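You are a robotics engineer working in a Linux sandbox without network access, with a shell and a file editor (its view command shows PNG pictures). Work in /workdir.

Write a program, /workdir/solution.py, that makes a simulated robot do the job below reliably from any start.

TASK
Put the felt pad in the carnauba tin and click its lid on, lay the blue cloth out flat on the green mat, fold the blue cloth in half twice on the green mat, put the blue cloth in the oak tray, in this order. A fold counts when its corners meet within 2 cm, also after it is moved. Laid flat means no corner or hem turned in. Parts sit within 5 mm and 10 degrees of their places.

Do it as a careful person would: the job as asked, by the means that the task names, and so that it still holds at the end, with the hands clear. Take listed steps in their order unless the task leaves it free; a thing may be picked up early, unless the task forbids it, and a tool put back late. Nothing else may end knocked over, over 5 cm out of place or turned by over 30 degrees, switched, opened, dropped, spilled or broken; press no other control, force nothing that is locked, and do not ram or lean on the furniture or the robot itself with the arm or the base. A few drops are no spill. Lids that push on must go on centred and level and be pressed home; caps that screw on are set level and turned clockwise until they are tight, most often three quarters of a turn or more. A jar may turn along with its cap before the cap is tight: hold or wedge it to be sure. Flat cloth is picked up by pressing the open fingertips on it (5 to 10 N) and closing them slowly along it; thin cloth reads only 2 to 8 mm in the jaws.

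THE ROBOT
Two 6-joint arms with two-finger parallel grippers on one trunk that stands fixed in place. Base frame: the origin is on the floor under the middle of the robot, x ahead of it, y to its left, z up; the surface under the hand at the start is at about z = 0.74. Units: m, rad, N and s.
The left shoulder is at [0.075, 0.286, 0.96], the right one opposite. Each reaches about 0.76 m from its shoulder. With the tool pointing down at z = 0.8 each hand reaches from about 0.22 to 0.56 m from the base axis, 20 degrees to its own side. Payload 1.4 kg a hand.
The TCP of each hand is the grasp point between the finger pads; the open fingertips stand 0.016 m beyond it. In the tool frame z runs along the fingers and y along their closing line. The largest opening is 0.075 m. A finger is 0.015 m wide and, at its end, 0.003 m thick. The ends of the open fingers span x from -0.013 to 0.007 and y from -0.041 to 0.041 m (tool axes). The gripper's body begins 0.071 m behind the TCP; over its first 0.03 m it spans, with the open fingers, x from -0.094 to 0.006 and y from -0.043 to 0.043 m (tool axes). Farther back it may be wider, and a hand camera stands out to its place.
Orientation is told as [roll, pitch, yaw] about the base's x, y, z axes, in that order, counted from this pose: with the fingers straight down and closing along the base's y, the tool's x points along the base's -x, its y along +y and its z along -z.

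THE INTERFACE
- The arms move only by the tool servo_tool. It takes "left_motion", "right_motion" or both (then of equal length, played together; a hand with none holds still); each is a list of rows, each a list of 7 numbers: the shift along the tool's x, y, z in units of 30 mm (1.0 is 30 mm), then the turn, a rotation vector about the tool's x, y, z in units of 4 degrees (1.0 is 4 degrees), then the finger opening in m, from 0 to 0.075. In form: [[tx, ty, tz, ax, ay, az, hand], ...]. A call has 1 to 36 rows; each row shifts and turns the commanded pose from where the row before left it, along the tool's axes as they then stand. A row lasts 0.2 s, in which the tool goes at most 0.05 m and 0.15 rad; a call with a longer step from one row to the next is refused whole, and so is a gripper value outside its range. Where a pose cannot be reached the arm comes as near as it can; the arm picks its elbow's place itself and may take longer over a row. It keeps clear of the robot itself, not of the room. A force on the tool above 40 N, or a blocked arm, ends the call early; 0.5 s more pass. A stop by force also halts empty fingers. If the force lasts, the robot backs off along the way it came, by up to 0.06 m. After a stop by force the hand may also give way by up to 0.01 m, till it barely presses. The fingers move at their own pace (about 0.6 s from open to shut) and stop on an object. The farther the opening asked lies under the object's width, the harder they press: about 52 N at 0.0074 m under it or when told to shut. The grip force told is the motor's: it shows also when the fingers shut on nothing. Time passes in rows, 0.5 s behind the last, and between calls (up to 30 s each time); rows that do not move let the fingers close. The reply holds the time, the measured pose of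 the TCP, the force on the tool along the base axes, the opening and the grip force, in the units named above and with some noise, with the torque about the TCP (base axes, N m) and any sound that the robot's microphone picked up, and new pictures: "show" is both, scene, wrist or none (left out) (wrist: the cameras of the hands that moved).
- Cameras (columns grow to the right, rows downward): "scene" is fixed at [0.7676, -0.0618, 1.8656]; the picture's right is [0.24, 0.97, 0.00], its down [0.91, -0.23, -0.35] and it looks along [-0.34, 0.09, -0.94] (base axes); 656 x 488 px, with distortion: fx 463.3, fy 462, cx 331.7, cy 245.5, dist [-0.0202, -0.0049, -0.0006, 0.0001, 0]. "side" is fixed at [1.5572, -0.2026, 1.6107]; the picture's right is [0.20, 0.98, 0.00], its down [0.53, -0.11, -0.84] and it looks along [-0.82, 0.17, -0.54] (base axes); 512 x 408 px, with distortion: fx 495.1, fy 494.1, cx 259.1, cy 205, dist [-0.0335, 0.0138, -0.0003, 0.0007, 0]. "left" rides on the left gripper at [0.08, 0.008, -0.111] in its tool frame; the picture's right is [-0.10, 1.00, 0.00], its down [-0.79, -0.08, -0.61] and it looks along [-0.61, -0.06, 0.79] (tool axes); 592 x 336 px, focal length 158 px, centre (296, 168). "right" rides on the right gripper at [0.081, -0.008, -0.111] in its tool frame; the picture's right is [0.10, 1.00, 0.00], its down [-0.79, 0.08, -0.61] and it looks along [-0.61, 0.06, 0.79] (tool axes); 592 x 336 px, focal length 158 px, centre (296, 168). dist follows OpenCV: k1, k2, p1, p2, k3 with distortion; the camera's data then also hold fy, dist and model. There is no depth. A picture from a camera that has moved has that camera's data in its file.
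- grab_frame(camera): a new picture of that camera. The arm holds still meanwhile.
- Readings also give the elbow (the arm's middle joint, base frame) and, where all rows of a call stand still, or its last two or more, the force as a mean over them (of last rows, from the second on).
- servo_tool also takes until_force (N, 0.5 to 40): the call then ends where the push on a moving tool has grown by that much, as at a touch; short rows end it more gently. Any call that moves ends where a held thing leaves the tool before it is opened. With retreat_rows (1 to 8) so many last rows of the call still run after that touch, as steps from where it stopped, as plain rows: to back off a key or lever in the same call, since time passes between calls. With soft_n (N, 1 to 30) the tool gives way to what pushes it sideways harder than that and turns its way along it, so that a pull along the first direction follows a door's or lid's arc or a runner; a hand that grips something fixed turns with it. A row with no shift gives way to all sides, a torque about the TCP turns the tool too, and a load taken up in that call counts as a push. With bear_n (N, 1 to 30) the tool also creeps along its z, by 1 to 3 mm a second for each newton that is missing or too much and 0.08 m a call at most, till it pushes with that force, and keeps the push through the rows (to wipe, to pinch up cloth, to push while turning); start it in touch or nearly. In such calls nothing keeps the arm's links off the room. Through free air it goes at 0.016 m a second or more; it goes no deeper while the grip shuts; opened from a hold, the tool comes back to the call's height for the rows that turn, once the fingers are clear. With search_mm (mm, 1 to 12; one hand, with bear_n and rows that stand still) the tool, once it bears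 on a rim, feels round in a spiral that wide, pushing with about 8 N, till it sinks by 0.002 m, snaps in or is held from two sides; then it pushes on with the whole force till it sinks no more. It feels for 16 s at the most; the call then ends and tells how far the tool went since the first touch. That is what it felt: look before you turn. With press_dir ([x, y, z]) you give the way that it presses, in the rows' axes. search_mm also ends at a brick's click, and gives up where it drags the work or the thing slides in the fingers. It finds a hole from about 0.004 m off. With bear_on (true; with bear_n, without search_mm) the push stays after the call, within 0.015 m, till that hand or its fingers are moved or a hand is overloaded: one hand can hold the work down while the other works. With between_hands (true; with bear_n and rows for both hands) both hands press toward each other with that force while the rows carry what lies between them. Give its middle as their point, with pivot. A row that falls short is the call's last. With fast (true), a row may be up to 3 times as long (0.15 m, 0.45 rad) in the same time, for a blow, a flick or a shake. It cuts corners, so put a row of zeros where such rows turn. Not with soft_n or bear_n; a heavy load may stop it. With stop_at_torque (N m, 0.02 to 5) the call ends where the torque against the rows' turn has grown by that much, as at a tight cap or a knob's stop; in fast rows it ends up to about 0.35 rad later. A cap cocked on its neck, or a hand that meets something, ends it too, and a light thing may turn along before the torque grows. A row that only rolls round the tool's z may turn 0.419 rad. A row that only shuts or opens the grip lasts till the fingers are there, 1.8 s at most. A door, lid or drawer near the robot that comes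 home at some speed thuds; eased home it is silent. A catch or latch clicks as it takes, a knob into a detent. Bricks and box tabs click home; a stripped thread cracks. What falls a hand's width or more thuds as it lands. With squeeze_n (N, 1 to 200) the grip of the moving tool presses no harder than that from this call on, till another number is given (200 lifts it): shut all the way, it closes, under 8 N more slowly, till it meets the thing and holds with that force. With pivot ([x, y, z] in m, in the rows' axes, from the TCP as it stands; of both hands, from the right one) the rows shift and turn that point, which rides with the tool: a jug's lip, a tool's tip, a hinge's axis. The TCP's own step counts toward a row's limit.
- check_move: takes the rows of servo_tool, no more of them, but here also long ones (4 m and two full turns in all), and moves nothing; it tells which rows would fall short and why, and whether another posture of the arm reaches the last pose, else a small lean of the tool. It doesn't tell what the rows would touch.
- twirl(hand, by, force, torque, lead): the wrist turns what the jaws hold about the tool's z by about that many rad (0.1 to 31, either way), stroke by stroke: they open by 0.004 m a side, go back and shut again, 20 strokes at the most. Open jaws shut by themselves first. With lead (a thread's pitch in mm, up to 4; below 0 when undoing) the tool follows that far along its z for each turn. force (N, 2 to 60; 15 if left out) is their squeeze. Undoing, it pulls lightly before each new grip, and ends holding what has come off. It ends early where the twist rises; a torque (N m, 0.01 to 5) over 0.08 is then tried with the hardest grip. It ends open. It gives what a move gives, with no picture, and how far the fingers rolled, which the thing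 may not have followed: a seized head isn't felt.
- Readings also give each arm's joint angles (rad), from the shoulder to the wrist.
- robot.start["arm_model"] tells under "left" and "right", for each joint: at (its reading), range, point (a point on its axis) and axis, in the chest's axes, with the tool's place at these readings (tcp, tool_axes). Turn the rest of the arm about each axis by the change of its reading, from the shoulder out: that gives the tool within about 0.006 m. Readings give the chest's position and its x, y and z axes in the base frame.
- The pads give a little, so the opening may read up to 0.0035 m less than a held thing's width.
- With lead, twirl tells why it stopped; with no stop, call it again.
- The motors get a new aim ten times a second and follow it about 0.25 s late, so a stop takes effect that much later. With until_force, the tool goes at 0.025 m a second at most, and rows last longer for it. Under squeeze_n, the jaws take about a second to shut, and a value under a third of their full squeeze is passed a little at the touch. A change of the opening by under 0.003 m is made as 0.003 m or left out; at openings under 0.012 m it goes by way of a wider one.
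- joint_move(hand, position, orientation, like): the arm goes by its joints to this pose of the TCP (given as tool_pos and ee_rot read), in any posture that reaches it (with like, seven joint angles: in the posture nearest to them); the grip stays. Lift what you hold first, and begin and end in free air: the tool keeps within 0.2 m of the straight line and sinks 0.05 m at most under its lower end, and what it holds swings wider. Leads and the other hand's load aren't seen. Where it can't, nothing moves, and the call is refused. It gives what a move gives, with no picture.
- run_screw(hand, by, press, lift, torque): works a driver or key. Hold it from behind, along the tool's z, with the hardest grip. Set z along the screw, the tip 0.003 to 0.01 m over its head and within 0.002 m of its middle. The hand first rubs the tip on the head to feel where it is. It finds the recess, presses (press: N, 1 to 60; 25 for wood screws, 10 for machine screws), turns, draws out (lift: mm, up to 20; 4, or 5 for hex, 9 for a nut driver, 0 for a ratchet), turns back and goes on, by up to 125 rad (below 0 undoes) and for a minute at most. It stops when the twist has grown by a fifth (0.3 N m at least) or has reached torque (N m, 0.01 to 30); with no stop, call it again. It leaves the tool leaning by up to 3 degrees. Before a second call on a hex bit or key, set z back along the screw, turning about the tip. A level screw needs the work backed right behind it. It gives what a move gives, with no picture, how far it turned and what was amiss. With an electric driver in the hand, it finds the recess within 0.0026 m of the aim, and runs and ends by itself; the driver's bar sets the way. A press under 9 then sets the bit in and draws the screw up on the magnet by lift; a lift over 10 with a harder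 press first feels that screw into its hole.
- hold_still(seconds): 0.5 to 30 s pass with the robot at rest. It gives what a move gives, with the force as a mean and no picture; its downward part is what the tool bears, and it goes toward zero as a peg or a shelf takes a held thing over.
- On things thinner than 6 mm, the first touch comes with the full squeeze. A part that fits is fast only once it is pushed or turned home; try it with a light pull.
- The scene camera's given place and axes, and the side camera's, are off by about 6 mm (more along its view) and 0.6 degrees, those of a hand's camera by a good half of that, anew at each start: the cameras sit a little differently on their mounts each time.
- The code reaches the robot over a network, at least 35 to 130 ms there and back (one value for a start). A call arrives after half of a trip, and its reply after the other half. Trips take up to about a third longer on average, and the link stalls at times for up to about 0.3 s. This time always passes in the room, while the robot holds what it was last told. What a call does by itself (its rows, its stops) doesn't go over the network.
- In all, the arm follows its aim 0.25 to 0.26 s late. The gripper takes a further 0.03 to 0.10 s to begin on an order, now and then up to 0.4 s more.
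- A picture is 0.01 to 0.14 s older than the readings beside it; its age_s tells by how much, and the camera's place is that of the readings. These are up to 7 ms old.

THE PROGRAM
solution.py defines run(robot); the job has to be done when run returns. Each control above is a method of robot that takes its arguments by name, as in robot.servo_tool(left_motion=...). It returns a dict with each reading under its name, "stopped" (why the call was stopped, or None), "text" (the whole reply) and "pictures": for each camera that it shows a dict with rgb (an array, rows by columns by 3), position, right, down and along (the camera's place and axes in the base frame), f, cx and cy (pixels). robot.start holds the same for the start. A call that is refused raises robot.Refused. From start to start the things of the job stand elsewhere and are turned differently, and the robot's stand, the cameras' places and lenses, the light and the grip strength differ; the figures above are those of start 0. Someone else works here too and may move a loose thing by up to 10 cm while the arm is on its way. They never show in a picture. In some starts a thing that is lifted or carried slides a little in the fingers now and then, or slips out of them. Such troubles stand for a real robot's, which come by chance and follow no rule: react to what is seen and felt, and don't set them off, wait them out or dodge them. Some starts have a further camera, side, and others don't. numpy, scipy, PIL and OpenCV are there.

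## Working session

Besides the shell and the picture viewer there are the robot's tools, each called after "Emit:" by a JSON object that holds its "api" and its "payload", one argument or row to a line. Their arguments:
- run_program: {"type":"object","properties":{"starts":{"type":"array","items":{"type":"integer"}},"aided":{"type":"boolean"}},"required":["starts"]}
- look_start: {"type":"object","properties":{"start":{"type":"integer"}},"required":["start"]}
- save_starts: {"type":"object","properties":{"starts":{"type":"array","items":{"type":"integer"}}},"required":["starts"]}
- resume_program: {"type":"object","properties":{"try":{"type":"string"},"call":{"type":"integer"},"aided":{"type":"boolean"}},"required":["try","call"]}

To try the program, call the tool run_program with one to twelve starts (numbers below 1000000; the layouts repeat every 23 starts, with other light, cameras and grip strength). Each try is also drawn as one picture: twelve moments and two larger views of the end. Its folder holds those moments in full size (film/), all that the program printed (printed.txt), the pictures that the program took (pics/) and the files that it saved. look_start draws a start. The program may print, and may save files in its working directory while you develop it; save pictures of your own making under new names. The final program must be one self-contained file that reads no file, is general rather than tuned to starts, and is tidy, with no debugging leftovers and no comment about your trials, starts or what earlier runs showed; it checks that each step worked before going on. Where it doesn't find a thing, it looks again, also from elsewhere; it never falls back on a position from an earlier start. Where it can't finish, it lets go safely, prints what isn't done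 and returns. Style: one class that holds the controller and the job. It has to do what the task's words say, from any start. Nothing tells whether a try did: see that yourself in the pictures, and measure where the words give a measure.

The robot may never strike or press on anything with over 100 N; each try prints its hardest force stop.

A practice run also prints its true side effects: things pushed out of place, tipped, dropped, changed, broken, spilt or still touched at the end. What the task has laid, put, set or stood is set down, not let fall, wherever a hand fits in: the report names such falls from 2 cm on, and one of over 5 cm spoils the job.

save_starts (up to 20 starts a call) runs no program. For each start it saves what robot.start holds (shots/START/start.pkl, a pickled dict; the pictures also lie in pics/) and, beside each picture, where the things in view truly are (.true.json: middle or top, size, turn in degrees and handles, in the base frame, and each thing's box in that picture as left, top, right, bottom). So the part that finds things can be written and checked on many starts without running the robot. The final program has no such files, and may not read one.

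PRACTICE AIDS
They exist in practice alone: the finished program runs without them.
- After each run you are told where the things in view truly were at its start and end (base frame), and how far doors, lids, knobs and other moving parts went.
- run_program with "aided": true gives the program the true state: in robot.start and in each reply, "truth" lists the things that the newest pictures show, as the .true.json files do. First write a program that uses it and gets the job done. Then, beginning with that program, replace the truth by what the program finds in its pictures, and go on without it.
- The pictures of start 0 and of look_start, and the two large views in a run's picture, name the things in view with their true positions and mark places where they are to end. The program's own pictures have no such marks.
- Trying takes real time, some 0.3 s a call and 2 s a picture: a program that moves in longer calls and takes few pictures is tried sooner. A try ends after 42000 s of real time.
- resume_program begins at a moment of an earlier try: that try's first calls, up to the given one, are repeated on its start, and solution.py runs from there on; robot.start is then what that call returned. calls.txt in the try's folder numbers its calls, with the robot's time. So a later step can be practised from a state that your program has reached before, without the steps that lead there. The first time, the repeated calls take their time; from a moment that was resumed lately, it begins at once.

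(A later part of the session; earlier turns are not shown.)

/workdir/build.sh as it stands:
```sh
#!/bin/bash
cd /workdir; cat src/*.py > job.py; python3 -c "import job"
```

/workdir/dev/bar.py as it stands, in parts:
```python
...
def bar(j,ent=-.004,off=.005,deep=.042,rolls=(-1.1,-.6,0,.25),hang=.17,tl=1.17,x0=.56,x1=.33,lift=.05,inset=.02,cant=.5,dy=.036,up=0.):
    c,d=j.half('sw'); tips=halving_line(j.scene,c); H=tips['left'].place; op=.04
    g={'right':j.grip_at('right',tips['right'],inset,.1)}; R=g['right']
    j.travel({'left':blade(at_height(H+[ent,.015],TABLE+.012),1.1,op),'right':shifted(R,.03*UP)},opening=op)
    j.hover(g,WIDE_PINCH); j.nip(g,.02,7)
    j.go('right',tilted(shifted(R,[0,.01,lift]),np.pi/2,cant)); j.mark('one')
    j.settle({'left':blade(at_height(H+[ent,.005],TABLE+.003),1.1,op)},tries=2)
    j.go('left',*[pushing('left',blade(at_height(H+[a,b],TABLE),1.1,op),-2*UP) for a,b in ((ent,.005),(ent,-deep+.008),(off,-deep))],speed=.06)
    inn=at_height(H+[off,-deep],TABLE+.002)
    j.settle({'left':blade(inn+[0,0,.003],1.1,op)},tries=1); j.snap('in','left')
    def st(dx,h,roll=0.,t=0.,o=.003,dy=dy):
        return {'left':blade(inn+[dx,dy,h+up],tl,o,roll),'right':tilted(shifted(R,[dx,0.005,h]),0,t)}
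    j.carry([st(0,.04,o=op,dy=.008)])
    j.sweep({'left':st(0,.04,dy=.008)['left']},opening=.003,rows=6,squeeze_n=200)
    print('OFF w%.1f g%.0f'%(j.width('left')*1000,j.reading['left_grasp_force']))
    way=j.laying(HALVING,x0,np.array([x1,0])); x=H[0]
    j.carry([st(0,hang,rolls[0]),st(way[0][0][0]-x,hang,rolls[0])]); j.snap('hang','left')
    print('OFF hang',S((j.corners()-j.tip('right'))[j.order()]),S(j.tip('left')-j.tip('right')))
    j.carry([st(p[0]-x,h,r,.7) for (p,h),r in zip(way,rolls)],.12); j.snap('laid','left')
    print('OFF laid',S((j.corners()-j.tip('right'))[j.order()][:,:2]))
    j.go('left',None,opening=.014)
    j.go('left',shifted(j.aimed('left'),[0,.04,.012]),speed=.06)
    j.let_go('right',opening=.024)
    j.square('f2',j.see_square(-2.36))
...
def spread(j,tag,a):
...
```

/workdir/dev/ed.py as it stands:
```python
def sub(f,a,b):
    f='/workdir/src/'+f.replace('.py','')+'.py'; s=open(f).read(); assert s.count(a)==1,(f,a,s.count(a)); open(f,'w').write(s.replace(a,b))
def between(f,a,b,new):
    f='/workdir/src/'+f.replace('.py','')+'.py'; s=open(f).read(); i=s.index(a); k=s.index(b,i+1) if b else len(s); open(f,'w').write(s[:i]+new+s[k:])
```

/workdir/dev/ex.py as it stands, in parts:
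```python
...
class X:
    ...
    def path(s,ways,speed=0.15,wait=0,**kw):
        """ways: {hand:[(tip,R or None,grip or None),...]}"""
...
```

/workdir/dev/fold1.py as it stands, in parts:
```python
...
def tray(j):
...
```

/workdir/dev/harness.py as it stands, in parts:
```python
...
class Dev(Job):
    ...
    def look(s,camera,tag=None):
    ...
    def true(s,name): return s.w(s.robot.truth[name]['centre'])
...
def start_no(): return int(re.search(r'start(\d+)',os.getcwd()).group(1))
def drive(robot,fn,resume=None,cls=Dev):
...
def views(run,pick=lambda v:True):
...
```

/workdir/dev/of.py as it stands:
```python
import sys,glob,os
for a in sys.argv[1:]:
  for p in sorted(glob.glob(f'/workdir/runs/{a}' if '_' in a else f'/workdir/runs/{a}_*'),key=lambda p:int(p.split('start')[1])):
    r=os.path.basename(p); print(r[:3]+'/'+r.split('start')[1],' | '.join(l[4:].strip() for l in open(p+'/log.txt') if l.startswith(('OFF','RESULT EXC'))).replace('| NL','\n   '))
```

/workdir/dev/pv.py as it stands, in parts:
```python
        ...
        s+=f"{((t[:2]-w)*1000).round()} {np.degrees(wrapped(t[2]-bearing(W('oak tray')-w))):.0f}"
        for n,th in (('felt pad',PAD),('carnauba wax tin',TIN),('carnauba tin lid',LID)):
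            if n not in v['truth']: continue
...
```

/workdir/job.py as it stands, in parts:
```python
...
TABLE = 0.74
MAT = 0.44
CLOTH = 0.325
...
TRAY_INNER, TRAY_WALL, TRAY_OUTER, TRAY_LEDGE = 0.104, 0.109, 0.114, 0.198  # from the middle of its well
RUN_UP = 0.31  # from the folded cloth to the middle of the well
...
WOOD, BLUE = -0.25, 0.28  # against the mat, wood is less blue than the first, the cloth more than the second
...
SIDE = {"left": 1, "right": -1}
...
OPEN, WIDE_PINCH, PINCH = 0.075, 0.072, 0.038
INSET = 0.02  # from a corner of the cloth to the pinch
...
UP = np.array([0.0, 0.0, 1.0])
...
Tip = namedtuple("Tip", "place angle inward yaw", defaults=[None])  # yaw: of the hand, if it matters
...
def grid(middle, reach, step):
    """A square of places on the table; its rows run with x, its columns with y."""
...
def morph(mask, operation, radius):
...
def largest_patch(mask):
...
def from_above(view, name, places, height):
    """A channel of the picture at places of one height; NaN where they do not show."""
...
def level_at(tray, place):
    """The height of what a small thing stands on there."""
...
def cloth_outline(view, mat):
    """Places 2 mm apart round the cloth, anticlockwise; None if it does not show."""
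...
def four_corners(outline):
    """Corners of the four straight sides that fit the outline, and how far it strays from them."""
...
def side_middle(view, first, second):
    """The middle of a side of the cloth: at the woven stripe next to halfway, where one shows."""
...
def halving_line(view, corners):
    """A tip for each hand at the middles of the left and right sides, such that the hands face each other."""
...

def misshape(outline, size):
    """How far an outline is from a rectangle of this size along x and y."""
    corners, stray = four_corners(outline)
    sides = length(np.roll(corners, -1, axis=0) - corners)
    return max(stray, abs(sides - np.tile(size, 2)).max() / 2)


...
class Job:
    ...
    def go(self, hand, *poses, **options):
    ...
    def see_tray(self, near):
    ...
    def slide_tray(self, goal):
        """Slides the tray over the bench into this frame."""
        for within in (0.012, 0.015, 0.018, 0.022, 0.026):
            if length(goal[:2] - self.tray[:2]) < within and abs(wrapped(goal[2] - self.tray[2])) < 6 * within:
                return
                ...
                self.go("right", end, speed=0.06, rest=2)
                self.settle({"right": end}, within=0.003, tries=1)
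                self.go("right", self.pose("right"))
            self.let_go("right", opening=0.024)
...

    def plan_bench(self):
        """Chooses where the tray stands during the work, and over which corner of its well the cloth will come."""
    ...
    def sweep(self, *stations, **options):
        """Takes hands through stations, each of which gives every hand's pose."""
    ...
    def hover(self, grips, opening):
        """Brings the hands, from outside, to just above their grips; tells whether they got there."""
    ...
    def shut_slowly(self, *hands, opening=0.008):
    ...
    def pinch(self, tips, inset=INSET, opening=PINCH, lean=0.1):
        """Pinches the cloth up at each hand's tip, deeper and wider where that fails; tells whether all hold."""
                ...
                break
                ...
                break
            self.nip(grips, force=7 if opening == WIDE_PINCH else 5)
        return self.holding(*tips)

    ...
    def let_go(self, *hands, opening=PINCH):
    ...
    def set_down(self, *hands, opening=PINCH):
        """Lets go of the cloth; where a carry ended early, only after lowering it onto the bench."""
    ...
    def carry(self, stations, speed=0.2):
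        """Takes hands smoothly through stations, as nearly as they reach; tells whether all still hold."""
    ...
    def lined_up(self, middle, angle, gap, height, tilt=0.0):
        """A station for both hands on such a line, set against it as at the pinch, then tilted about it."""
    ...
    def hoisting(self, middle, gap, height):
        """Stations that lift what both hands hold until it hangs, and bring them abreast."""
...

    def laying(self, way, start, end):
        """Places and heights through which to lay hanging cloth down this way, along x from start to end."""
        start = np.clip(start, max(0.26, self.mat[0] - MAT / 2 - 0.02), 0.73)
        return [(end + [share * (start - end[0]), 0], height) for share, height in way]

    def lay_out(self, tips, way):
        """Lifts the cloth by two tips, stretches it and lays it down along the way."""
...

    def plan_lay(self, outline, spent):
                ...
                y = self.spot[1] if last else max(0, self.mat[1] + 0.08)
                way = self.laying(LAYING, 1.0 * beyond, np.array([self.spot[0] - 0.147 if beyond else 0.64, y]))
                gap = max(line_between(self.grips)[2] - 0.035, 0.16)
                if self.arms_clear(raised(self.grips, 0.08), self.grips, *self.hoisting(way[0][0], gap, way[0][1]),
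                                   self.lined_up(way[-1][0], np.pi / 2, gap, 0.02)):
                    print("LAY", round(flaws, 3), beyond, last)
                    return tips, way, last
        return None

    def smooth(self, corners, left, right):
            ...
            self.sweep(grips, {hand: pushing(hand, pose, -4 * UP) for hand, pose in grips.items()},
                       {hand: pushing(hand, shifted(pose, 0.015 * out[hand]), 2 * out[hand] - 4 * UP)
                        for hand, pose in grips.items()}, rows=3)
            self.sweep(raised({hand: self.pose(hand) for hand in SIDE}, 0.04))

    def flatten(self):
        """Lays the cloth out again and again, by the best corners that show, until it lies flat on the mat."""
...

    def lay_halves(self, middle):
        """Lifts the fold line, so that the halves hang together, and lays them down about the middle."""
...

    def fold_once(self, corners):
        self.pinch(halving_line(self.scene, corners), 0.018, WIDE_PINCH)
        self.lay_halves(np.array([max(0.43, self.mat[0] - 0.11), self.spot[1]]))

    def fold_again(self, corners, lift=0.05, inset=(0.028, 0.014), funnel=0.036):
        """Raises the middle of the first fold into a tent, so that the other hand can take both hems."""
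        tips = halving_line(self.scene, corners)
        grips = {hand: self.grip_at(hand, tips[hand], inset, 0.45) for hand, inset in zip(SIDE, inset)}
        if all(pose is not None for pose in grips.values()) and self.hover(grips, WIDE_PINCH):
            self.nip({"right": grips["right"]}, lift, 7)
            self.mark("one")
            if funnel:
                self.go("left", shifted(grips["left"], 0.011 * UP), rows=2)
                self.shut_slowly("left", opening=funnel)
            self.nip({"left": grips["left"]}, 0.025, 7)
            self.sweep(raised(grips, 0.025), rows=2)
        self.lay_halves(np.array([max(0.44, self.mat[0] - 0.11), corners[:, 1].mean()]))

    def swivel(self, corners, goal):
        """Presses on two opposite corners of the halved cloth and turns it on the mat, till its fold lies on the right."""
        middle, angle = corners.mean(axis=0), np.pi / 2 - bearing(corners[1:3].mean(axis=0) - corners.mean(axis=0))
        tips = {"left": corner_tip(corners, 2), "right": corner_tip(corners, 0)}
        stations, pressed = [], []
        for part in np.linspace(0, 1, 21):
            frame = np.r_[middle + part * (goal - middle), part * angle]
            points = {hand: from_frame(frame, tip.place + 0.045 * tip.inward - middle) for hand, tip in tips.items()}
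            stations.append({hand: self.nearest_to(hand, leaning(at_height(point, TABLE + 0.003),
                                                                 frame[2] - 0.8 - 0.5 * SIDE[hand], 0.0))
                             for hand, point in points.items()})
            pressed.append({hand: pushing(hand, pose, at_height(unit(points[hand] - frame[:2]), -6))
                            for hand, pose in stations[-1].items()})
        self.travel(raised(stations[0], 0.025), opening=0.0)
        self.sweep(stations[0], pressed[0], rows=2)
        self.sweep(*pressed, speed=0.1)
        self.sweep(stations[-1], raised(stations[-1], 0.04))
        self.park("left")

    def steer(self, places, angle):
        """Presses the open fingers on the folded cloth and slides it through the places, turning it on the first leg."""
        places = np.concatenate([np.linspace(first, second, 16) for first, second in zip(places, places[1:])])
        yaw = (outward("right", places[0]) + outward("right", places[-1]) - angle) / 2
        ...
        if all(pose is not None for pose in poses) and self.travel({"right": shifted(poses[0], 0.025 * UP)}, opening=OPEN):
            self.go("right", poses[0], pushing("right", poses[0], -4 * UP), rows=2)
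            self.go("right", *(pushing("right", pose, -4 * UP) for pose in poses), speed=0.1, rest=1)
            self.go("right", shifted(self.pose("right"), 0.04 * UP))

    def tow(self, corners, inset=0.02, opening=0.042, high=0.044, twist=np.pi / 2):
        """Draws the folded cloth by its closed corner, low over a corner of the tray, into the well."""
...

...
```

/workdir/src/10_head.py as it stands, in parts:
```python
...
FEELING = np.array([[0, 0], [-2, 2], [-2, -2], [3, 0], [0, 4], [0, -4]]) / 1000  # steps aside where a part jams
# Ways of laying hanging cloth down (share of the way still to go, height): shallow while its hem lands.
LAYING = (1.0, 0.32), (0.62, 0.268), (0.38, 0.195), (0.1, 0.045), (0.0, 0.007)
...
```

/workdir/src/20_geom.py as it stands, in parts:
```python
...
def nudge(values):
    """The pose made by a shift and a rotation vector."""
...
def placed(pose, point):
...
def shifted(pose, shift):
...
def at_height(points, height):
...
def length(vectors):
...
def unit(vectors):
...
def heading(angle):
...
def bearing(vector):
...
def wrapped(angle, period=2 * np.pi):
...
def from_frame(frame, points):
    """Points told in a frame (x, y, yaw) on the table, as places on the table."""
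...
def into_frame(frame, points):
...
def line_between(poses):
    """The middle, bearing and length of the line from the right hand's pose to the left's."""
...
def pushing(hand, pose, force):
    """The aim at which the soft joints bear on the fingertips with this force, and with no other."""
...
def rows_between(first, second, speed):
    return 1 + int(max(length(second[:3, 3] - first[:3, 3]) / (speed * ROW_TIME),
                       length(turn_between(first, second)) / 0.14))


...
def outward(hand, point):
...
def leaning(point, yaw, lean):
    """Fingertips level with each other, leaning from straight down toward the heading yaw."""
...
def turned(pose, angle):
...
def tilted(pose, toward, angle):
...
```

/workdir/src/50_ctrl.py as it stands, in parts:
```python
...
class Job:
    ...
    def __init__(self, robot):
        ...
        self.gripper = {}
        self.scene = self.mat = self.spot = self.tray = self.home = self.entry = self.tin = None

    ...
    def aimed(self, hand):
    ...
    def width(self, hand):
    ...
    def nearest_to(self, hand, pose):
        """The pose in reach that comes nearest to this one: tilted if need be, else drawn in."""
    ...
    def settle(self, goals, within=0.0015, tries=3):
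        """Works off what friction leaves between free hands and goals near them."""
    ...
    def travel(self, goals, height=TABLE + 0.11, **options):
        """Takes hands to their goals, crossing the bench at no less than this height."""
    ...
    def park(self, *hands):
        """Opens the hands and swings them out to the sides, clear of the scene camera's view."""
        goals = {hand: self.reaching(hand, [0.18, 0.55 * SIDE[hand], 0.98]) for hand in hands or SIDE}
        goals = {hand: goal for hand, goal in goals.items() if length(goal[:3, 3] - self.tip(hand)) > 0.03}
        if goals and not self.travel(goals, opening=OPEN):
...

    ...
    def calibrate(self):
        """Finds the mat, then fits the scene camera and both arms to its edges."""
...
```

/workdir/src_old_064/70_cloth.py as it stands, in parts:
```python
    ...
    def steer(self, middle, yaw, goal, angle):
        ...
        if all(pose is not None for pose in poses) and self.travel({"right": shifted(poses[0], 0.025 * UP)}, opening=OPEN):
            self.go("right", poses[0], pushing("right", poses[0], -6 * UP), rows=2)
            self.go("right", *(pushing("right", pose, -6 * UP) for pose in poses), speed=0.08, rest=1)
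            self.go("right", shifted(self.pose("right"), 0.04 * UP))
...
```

```bash
cd /workdir; cp -r src src_old_093; grep -h "bar l" runs/07[89]_*/log.txt runs/08[01]_*/log.txt | grep -c . ; for r in 078_start11 079_start5 080_start1 081_start0; do grep -B2 "OFF hang" runs/$r/log.txt | head -1 | cut -c1-120; done; grep -m3 "slide_tray.*g5[0-9]" runs/069_start4/log.txt; cd dev; python3 - <<'E'
from ed import *
between('10_head','# Ways of laying','ROW_TIME','''# Ways of laying hanging cloth down (distance still to go, height): shallow while its hem lands.
LAYING = (0.45, 0.32), (0.27, 0.268), (0.17, 0.195), (0.05, 0.045), (0.0, 0.007)
HALVING = (0.26, 0.152), (0.125, 0.103), (0.042, 0.04), (0.0, 0.012)
''')
open('/workdir/src/20_geom.py','a').write('''
def scooping(point, opening, roll=0.0):
    """The left hand lying low on its side, pointing right, with the near corner of its lower finger at the point."""
    pose = turned(tilted(leaning(point, 0, 0), -np.pi / 2, 1.13), 0.2) @ nudge([0, 0, 0, 0, 0, roll])
    return shifted(pose, pose[:3, :3] @ [-0.007, -0.002 - opening / 2, 0])

''')
between('60_tray','        for within in (0.012','            if length(goal','        for within in (0.012, 0.016, 0.02, 0.028, 0.036):\n')
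sub('60_tray','''                self.settle({"right": end}, within=0.003, tries=1)
''','''                self.go("right", shifted(end, np.clip(end[:3, 3] - self.tip("right"), -0.04, 0.04)), speed=0.06)
''')
between('70_cloth','    def laying(','    def lay_out','''    def laying(self, way, start, end):
        """Places and heights through which to lay hanging cloth down this way, along x from start to end."""
        span = np.clip(start, max(0.26, self.mat[0] - MAT / 2 - 0.02), 0.73) - end[0]
        return [(end + [np.clip(span, -to_go, to_go), 0], height) for to_go, height in way]

''')
sub('70_cloth','''                way = self.laying(LAYING, 1.0 * beyond, np.array([self.spot[0] - 0.147 if beyond else 0.64, y]))
''','''                x = self.spot[0] - 0.147 if beyond else max(0.64, self.mat[0] + 0.11)
                way = self.laying(LAYING, 1.0 * beyond, np.array([x, y]))
''')
sub('70_cloth','''                    print("LAY", round(flaws, 3), beyond, last)
''','')
sub('70_cloth','force=7 if opening == WIDE_PINCH else 5','force=7 if opening == WIDE_PINCH else 4 + 200 * more')
sub('70_cloth','''                       {hand: pushing(hand, shifted(pose, 0.015 * out[hand]), 2 * out[hand] - 4 * UP)
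                        for hand, pose in grips.items()}, rows=3)
''','''                       *({hand: pushing(hand, shifted(pose, far * out[hand]), pull * out[hand] - 4 * UP)
                          for hand, pose in grips.items()} for far, pull in ((0.015, 2), (0.006, 0))), rows=3)
''')
between('70_cloth','    def lay_halves','    def swivel','''    def fold_once(self, corners):
        """Lifts the cloth by its middle line, so that the halves hang together, and lays them down."""
        if self.pinch(halving_line(self.scene, corners), 0.018, WIDE_PINCH):
            way = self.laying(HALVING, 1.0, np.array([max(0.37, self.mat[0] - 0.17), self.spot[1]]))
            gap = line_between(self.grips)[2] + 0.004
            if self.carry(self.hoisting(way[0][0], gap, way[0][1] + 0.025)):
                self.carry([self.lined_up(place, np.pi / 2, gap, height, 0.7) for place, height in way], 0.12)
        self.set_down(*SIDE, opening=0.024)

    def scoop_hems(self, middle, spine):
        """Slides the left hand's lower finger under the arch in both hems and shuts on them; tells whether it holds two.

        The arch is raised by the right hand, which holds the middle of the first fold in the pose spine.
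        """
        for cant in (0.5, 0.7, 0.85):
            self.go("right", tilted(shifted(spine, [0, 0.01, 0.05]), np.pi / 2, cant))
            stripe = hem_stripe(self.look("scene"), self.mat, middle + [0.036, -0.028])
            way = [[middle[0] - 0.006, stripe[1] + 0.03], [middle[0] - 0.006, stripe[1] - 0.016],
                   stripe - [0.032, SCOOP], stripe - [0.038, SCOOP]]
            poses = [scooping(at_height(place, TABLE), PINCH) for place in way]
            self.go("left", shifted(poses[0], 0.008 * UP))
            self.settle({"left": shifted(poses[0], 0.003 * UP)}, tries=1)
            self.go("left", *(pushing("left", pose, -2 * UP) for pose in poses[:3]), speed=0.06)
            self.settle({"left": shifted(poses[3], 0.004 * UP)}, tries=2)
            lifted = at_height(way[3] + [0, 0.008], TABLE + 0.042)
            self.sweep({"left": scooping(lifted, PINCH), "right": shifted(spine, [0, 0.005, 0.04])}, speed=0.08)
            self.go("left", scooping(lifted, 0.003), opening=0.0027, rows=6, rest=1, squeeze_n=200)
            if self.reading["left_grasp_force"] > 1.5:
                return True
            self.go("left", shifted(poses[3], 0.012 * UP), shifted(poses[0], 0.012 * UP), opening=PINCH, speed=0.06)
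        return False

    def fold_again(self, corners):
        """Lifts the halved cloth by the middles of its fold and of both hems, and lays the halves down together."""
        tips = halving_line(self.scene, corners)
        middle = tips["left"].place
        self.travel({"left": scooping(at_height(middle + [0, 0.02], TABLE + 0.015), PINCH)}, opening=PINCH)
        if self.pinch({"right": tips["right"]}, INSET, WIDE_PINCH) and self.scoop_hems(middle, self.grips["right"]):
            spine, end = self.grips["right"], max(0.34, self.mat[0] - 0.18)
            way = self.laying(HALVING, end + 0.23, np.array([end, spine[1, 3] + 0.005]))
            across = [0.01, middle[1] - spine[1, 3] - SCOOP + 0.004]
            way = [(spine[:2, 3], 0.17), (way[0][0], 0.17)] + way
            stations = [{"left": scooping(at_height(place + across, TABLE + height), 0.003, roll),
                         "right": tilted(placed(spine, at_height(place, TABLE + height)), 0, tilt)}
                        for (place, height), roll, tilt in zip(way, (-1, -1, -1, -0.6, 0, 0.25), (0, 0) + 4 * (0.7,))]
            if self.carry(stations[:2]) and (self.mark("hang") or self.carry(stations[2:], 0.12)):
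                self.go("left", None, opening=0.014)
                self.go("left", shifted(self.aimed("left"), [0, 0.04, 0.012]), speed=0.06)
                return self.let_go("right", opening=0.024)
        self.set_down(*SIDE, opening=0.024)

''')
between('70_cloth','    def tow(',None,'''    def see_square(self, opening):
        """Corners of the folded cloth, beginning with the open one, which lies at about this bearing."""
        outline = self.see_cloth()
        corners = four_corners(outline)[0]
        if misshape(outline, (CLOTH / 2, CLOTH / 2)) > 0.03:
            raise RuntimeError("the cloth is not folded square")
        return np.roll(corners, -np.argmax(corners @ heading(opening)), axis=0)

    def see_corners(self, square):
        """Looks down on the open corner from close by: its tip, and how far the cloth's own corners lie apart."""
        above = square[0] + 0.06 * heading(outward("right", square[0]))
        for height in (0.07, 0.12):
            pose = self.nearest_to("right", leaning(at_height(above, TABLE + height), outward("right", above), -0.1))
            self.travel({"right": pose}, opening=OPEN, rest=1)
            ends = outer_corners(self.look("right"), square, level_at(self.tray, square[0]) + 0.004)
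            if ends is not None:
                return Tip(ends.mean(axis=0), np.pi / 2, unit(square[2] - ends.mean(axis=0))), length(ends[0] - ends[1])
        raise RuntimeError("the corners of the cloth were not found")

    def gather(self, tip, toward):
        """Shuts the fingers on the open corner from beside it, which brings the four corners together.

        The hand is turned to suit a way toward that place. Gives its pose, or None if it holds nothing.
        """
        place = tip.place + 0.015 * tip.inward
        facing = outward("right", (place + toward) / 2)
        grip = self.nearest_to("right", leaning(at_height(place, level_at(self.tray, place)),
                                                facing + wrapped(bearing(tip.inward) - facing, np.pi), 0.0))
        self.hover({"right": grip}, OPEN)
        self.go("right", grip, pushing("right", grip, -3 * UP), rows=2)
        self.shut_slowly("right", opening=0.014)
        self.go("right", shifted(grip, 0.002 * UP))
        for opening in (0.009, 0.007, 0.0055, 0.0045, 0.0035):
            if self.reading["right_grasp_force"] < 1.5:
                self.go("right", None, opening=opening)
        return grip

    def tow(self, tip, way):
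        """Draws the folded cloth by its open corner through (place, height) of the way, then pats the corner down."""
        grip = self.gather(tip, way[-1][0])
        self.carry([{"right": placed(grip, at_height(*step))} for step in way], 0.08)
        self.go("right", None, opening=0.04)
        place = self.tip("right")[:2] - 0.007 * tip.inward
        pat = self.nearest_to("right", placed(grip, at_height(place, level_at(self.tray, place) + 0.008)))
        inside = shifted(pat, at_height(0.04 * tip.inward, 0.004))
        self.go("right", shifted(pat, 0.035 * UP))
        self.go("right", shifted(inside, 0.03 * UP), opening=0.008, rows=3)
        self.go("right", inside, pat, pushing("right", pat, -3 * UP), speed=0.06, rows=2)
        self.go("right", shifted(pat, 0.04 * UP))

    def square_up(self, square):
        """Lifts the open corner, gathered, until the layers have slid into line; gives the square and its spread."""
        for attempt in range(4):
            tip, apart = self.see_corners(square)
            if apart < 0.012 + 0.002 * attempt or attempt == 3:
                break
            level, frame = level_at(self.tray, tip.place), np.r_[tip.place, bearing(tip.inward)]
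            self.tow(tip, [(from_frame(frame, step[:2]), level + step[2])
                           for step in ((0.035, 0, 0.07), (0.035, 0.025, 0.07), (0.035, -0.025, 0.07),
                                        (0.035, 0, 0.07), (0.008, 0, 0.006))])
            square = self.see_square(bearing(-tip.inward))
        if apart > 0.02:
            raise RuntimeError("the corners of the cloth do not meet")
        return square

    def line_up(self, square):
        """Slides and turns the folded cloth, a little at a time, until it points at the tray's corner."""
        way = self.tray[2] + self.entry
        start = self.tray[:2] + RUN_UP * heading(way)
        for _ in range(7):
            middle, opening = square.mean(axis=0), bearing(square[0] - square[2])
            angle = wrapped(way + np.pi - opening)
            if abs(angle) < 0.1 and length(middle - start) < 0.015:
                break
            goal = start if abs(angle) < 1.15 else (middle + start) / 2
            angle = np.clip(angle, -1.15, 1.15)
            self.steer([middle, [goal[0], max(middle[1], goal[1])], goal], angle)
            square = self.see_square(opening + 0.6 * angle)
        return square

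    # ------------------------------------------------------------ the job

    def fold_twice(self, corners):
        self.fold_once(corners)
        outline = self.see_cloth()
        self.half("f1", outline)
        if misshape(outline, (CLOTH / 2, CLOTH)) > 0.016:
            raise RuntimeError("the first fold is crooked")
        self.swivel(four_corners(outline)[0], [self.spot[0], np.clip(0, self.mat[1] - 0.1, self.mat[1] + 0.1)])
        outline = self.see_cloth()
        self.half("sw", outline)
        if misshape(outline, (CLOTH, CLOTH / 2)) > 0.02:
            raise RuntimeError("the halved cloth would not turn")
        self.fold_again(four_corners(outline)[0])
        return self.square_up(self.see_square(np.pi / 4))

    def fold_cloth(self):
        """Lays the cloth flat and folds it twice, from the beginning again where a fold goes wrong."""
        self.slide_tray(self.plan_bench())
        for _ in range(4):
            corners = self.flatten()
            with suppress(RuntimeError):
                self.square = self.fold_twice(corners)
                return
        raise RuntimeError("the folds would not come out straight")

    def stow_cloth(self):
        back = heading(self.tray[2] + self.entry)
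        for _ in range(3):
            tip, _ = self.see_corners(self.line_up(self.square))
            self.tow(tip, [(tip.place + 0.015 * back, TABLE + 0.06), (self.tray[:2] + 0.05 * back, TABLE + 0.06),
                           (self.tray[:2] - 0.03 * back, TABLE + 0.04), (self.tray[:2] - 0.092 * back, TABLE + 0.014)])
            self.square = self.see_square(bearing(-back))
            if abs(into_frame(self.tray, self.square)).max() < TRAY_OUTER:
                self.square = self.square_up(self.square)
                return
        raise RuntimeError("the cloth would not go into the tray")

    def survey(self):
        self.calibrate()
        self.spot = np.clip([0.44, 0], self.mat[:2] - 0.035, self.mat[:2] + 0.03)
        self.see_tray(self.mat[:2] - [0, 0.33])
        self.home = self.tray

    def tidy_up(self):
        """Lets go of what is still held, slides the tray back to where it stood and takes the hands away."""
        held = [hand for hand in SIDE if self.reading[hand + "_grasp_force"] > 1.5]
        if held and self.mat is not None:
            self.set_down(*held, opening=OPEN)
        if self.home is not None:
            self.see_tray(self.tray[:2])
            self.slide_tray(self.home)
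        self.park()

    def run(self):
        steps = [(self.survey, "finding the things"), (self.put_pad_in_tin, "pad into the tin"),
                 (self.put_lid_on, "lid on the tin"), (self.fold_cloth, "cloth laid flat and folded twice"),
                 (self.stow_cloth, "cloth into the tray")]
        for todo in (steps, [(self.tidy_up, "tray back in its place, hands clear")]):
            try:
                while todo:
                    todo[0][0]()
                    todo.pop(0)
            except (RuntimeError, self.robot.Refused) as trouble:
                print(f"Stopped: {trouble}. Not done: {'; '.join(name for _, name in todo)}.")

''')
sub('70_cloth','-4 * UP), rows=2)\n            self.go("right", *(pushing("right", pose, -4 * UP)','-6 * UP), rows=2)\n            self.go("right", *(pushing("right", pose, -6 * UP)')
sub('50_ctrl','self.entry = self.tin = None','self.entry = self.tin = self.square = None')
sub('42_cloth_vision','def misshape(','''def hem_stripe(view, mat, near):
    """Where the stripe next to a place ends at the cloth's left hem."""
    outline = cloth_outline(view, mat)
    close = [] if outline is None else outline[(abs(outline - near) < [0.015, 0.035]).all(axis=1)]
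    place = np.array([near[0], np.median(close[:, 1]) if len(close) else near[1]])
    return side_middle(view, place + [0.05, 0], place - [0.05, 0])


def outer_corners(view, square, height):
    """The two of the cloth's own corners that lie farthest to either side of the square's first; None if unseen."""
    places = grid(square[0], 0.07, 0.001)
    mask = largest_patch(morph(from_above(view, "blue", places, height) > 0.7 * BLUE, cv2.MORPH_CLOSE, 3))
    ways = heading(bearing(square[0] - square[2]) + np.array([-0.5, 0.5]))
    return places[mask][(places[mask] @ ways.T).argmax(axis=0)] if mask.sum() > 1000 else None


def misshape(''')
E
cd ..; ./build.sh; cat > dev/full.py <<'E'
from harness import *
def run_no(): return int(os.path.basename(os.getcwd())[:3])
def S(x): return str((np.asarray(x)*1000).round().astype(int).tolist()).replace(' ','')
class Lab(Dev):
    def see_cloth(s):
        o=super().see_cloth(); s.before=s.corners(); return o
    def order(s): a=s.before; return np.lexsort((a[:,2] if np.ptp(a[:,1])<.15 else a[:,1],a[:,0]>a[:,0].mean()))
    def mark(s,tag):
        s.look('left',tag); print('OFF hang',S(length(s.corners()-s.tip('left'))[s.order()]))
    def laid(s,o,last):
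        m=misshape(o,(CLOTH,CLOTH)); c=at_height(four_corners(o)[0],TABLE+.002); s.views[-1]['tag']='alSH'[int(last)]
        print('OFF','alSH'[int(last)]+(S(m) if m<.2 else '')+(S(length(c[:,None]-s.corners()).min(1)) if m<.03 else ''))
    def half(s,tag,o):
        s.views[-1]['tag']=tag; t=s.corners(); D=length(t[:,None]-t)
        pr=sorted([(a,b) if t[a,2]>t[b,2] else (b,a) for a in range(4) for b in range(a) if D[a,b]<.12],key=lambda p:-t[p[0],1])
        print('OFF',tag,'#%d'%s.robot.n,S([t[a]-t[b] for a,b in pr]) if tag=='f1' else '','m'+S(min(misshape(o,(CLOTH/2,CLOTH)),misshape(o,(CLOTH,CLOTH/2)))))
    def scoop_hems(s,*a):
        r=super().scoop_hems(*a); print('OFF w%.1f g%.0f'%(s.width('left')*1000,s.reading['left_grasp_force'])); return r
    def see_square(s,a):
        try: return super().see_square(a)
        finally: s.views[-1]['tag']='f2'
    def see_corners(s,c):
        tip,d=super().see_corners(c); s.views[-1]['square']=c; t=s.corners(); t=t[np.argsort(t[:,2])]; q=into_frame(np.r_[tip.place,bearing(-tip.inward)],t)
        print('OFF #%d'%s.robot.n,'saw',S(d),'=%.0f'%(length(t[:,None]-t).max()*1000),S([np.ptp(q[:,0]),np.ptp(q[:,1]),np.ptp(t[:,2])])); print('   corners',S(q)); return tip,d
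    def put_lid_on(s):
        super().put_lid_on(); print('OFF t%d'%s.robot.t,S(s.true('carnauba tin lid')-s.true('carnauba wax tin')))
    def fold_twice(s,c):
        print('OFF NL #%d'%s.robot.n)
        try: return super().fold_twice(c)
        except RuntimeError as e: print('OFF',e); raise
    def stow_cloth(s): print('OFF STOW #%d'%s.robot.n); super().stow_cloth(); print('OFF DONE t%d'%s.robot.t)
E
cat > solution.py <<'E'
import sys; sys.path.insert(0,'/workdir/dev')
from full import *
AT={11:194,5:219,1:223,0:166}
def exp(j):
    j.fold_again(four_corners(j.see_cloth())[0]); j.square=j.square_up(j.see_square(np.pi/4)); j.stow_cloth(); j.tidy_up()
def run(robot): drive(robot,exp,resume=('069_start%d'%start_no(),AT[start_no()]),cls=Lab)
E
sed -i "s/('OFF','RESULT EXC')/('OFF','RESULT EXC','Stopped')/" dev/of.py; python3 -c "import solution"
```

```text
16
#215 t419+3.2 sweep l[0.584 0.057 0.917] F[-5  0  0] w3.2 g2 r[ 0.574 -0.055  0.912] F[-3 -1 -2] w4.7 g4 
#241 t478+3.1 sweep l[0.583 0.012 0.917] F[-3 -1  0] w2.8 g5 r[ 0.569 -0.092  0.912] F[1 2 0] w5.0 g4 
#244 t512+3.0 sweep l[0.585 0.022 0.917] F[-2  0 -1] w3.2 g0 r[ 0.569 -0.094  0.911] F[-2 -1 -1] w3.8 g7 
#187 t394+3.4 sweep l[0.582 0.057 0.916] F[-6 -1  0] w3.4 g1 r[ 0.567 -0.052  0.912] F[-2  1 -1] w4.6 g8 
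#147 t199+1.0 slide_tray r[ 0.46  -0.427  0.771] F[1 1 0] w7.6 g55 
#148 t202+3.4 slide_tray r[ 0.457 -0.534  0.77 ] F[-2  4  1] w7.6 g55 
#149 t203+0.9 slide_tray r[ 0.458 -0.531  0.771] F[-2  2  0] w7.6 g55 
```

Emit:
{"api": "resume_program", "payload": {
  "try": "069_start5",
  "call": 219,
  "aided": true
}}

```text
start 5: the program ran to its end; ended at 469 s after 16 calls; force stops 0; side effects: polishing cloth is still touched; picture: runs/094_start5/film.png
truly, at the start (base frame, m): felt pad middle [0.456, -0.479, 0.757], turned -21.0 degrees; carnauba tin lid middle [0.469, -0.628, 0.765], turned -111.0 degrees; blue cloth middle [0.556, 0.204, 0.76], its own corners [[0.527, 0.264, 0.741], [0.475, 0.183, 0.753], [0.625, 0.195, 0.741], [0.6, 0.32, 0.741]], 22% lying open; green mat top [0.52, -0.13, 0.74], turned -90.0 degrees; oak tray top [0.483, -0.466, 0.748], turned -21.0 degrees; carnauba wax tin middle [0.38, -0.594, 0.769], turned -21.0 degrees; oak tray middle [0.468, -0.505, 0.756], turned -21.0 degrees
truly, at the end (base frame, m): felt pad middle [0.423, -0.595, 0.777], turned -30.0 degrees; carnauba tin lid middle [0.422, -0.594, 0.787], turned -72.0 degrees; blue cloth middle [0.478, -0.042, 0.762], its own corners [[0.627, 0.003, 0.745], [0.625, 0.009, 0.744], [0.335, 0.027, 0.747], [0.34, 0.03, 0.747]], 37% lying open; green mat top [0.52, -0.13, 0.74], turned -90.0 degrees; oak tray top [0.523, -0.465, 0.748], turned -21.0 degrees; oak tray middle [0.508, -0.505, 0.756], turned -21.0 degrees
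EXC NameError("name 'SCOOP' is not defined") real 80 cpu 1
```

```bash
cd /workdir; python3 dev/of.py 094; python3 dev/gv.py 'scoop_hems|hang|see_corners|f2' 7 190 094_start5
```

```text
094/5 LT EXC NameError("name 'SCOOP' is not defined")
```

View /workdir/view/m.png

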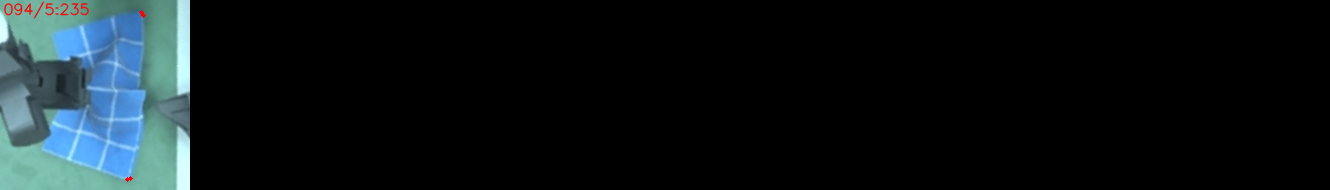

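```bash
cd /workdir; cat src/10_head.py; cat build.sh; cat solution.py; wc -l src/*
```

```text
"""Packs a waxing kit away: pad into the tin, lid on, cloth laid flat, folded twice, into the tray.

The mat's edges tie the scene camera and both arms into one frame, in which all places are told.
A pose is a 4 x 4 matrix with the tool's axes and the point between the fingertips.
"""
import re
from collections import namedtuple
from contextlib import suppress
from itertools import permutations, product

import cv2
import numpy as np
from scipy import ndimage
from scipy.interpolate import interp1d
from scipy.optimize import least_squares
from scipy.spatial.transform import Rotation

# The things of the job (m).
TABLE = 0.74
MAT = 0.44
CLOTH = 0.325
TRAY_FLOOR, LEDGE_TOP, TRAY_TOP = TABLE + 0.008, TABLE + 0.018, TABLE + 0.032
TRAY_INNER, TRAY_WALL, TRAY_OUTER, TRAY_LEDGE = 0.104, 0.109, 0.114, 0.198  # from the middle of its well
RUN_UP = 0.31  # from the folded cloth to the middle of the well
Round = namedtuple("Round", "name radius height look bite squeeze", defaults=[None, None])
PAD = Round("felt pad", 0.0195, 0.019, "felt", bite=0.0065, squeeze=15)
TIN = Round("tin", 0.025, 0.032, "wax")  # as it stands out of the ledge
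LID = Round("lid", 0.028, 0.013, "metal", bite=0.009, squeeze=200)
RIM = LEDGE_TOP + TIN.height
WAX = LEDGE_TOP + 0.0095  # what the pad lies on in the tin
SEAT = LEDGE_TOP + 0.023  # the lower edge of the lid on the tin
WOOD, BLUE = -0.25, 0.28  # against the mat, wood is less blue than the first, the cloth more than the second

# The robot.
SIDE = {"left": 1, "right": -1}
OTHER = {"left": "right", "right": "left"}
OPEN, WIDE_PINCH, PINCH = 0.075, 0.072, 0.038
INSET = 0.02  # from a corner of the cloth to the pinch
FEELING = np.array([[0, 0], [-2, 2], [-2, -2], [3, 0], [0, 4], [0, -4]]) / 1000  # steps aside where a part jams
# Ways of laying hanging cloth down (distance still to go, height): shallow while its hem lands.
LAYING = (0.45, 0.32), (0.27, 0.268), (0.17, 0.195), (0.05, 0.045), (0.0, 0.007)
HALVING = (0.26, 0.152), (0.125, 0.103), (0.042, 0.04), (0.0, 0.012)
ROW_TIME, ROW_SHIFT, ROW_TURN, MOST_ROWS = 0.2, 0.03, np.radians(4), 36
UPPER_ARM, FOREARM, WRIST, ELBOW_SET = 0.264, 0.2522, 0.074, 0.2405
TIP_BEYOND_TCP = 0.016
TIP_FROM_WRIST = np.array([0.0441, 0.0, 0.1664 + TIP_BEYOND_TCP])
HAND_CAMERA = np.array([0.081, 0.0, -0.128])
OPEN_TIPS = np.array([[0.0058, -0.0395, 0.0], [0.0058, 0.0395, 0.0]])  # as the hand's camera sees them
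JOINTS_LOW = np.array([-1.4, -1.2, 0.75, -1.45, 0.2, -1.95])
JOINTS_HIGH = np.array([1.4, 1.9, 2.9, 1.47, 2.95, 1.95])
JOINTS_SPARE = np.array([0.1, 0.1, 0.15, 0.06, 0.1, 0.1])
JOINT_STIFFNESS = np.array([80.0, 80.0, 80.0, 10.0, 10.0, 10.0])  # N m / rad
TILTS = sorted(0.04 * np.arange(-16, 43), key=abs)
FINGERS_DOWN = np.diag([-1.0, 1.0, -1.0])
UP = np.array([0.0, 0.0, 1.0])

# How an arm differs from its readings: joint offsets (6), sag (4), shift and turn of its
# mount (6), shift and turn of its camera (6). What is usual, and the spread about that.
USUAL_ERRORS = np.r_[0, 0.004, 0.009, 0, 0, 0, 0.001, 0, 0.0073, 0.002, 0, 0, 0, 0, -0.018, 0, np.zeros(6)]
ERROR_SPREAD = np.r_[0.006, 0.008, 0.008, 0.06, 0.02, 0.04, 0.0003, 0.0005, 0.001, 0.0015,
                     0.025, 0.02, 0.005, 0.003, 0.004, 0.01, 0.0025, 0.0025, 0.004, 0.006, 0.006, 0.006]

Tip = namedtuple("Tip", "place angle inward yaw", defaults=[None])  # yaw: of the hand, if it matters


#!/bin/bash
cd /workdir; cat src/*.py > job.py; python3 -c "import job"
import sys; sys.path.insert(0,'/workdir/dev')
from full import *
AT={11:194,5:219,1:223,0:166}
def exp(j):
    j.fold_again(four_corners(j.see_cloth())[0]); j.square=j.square_up(j.see_square(np.pi/4)); j.stow_cloth(); j.tidy_up()
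def run(robot): drive(robot,exp,resume=('069_start%d'%start_no(),AT[start_no()]),cls=Lab)
   65 src/10_head.py
  220 src/20_geom.py
  152 src/30_vision.py
   96 src/40_tray_vision.py
  118 src/42_cloth_vision.py
  240 src/50_ctrl.py
  245 src/60_tray.py
  439 src/70_cloth.py
    3 src/90_tail.py
 1578 total
```

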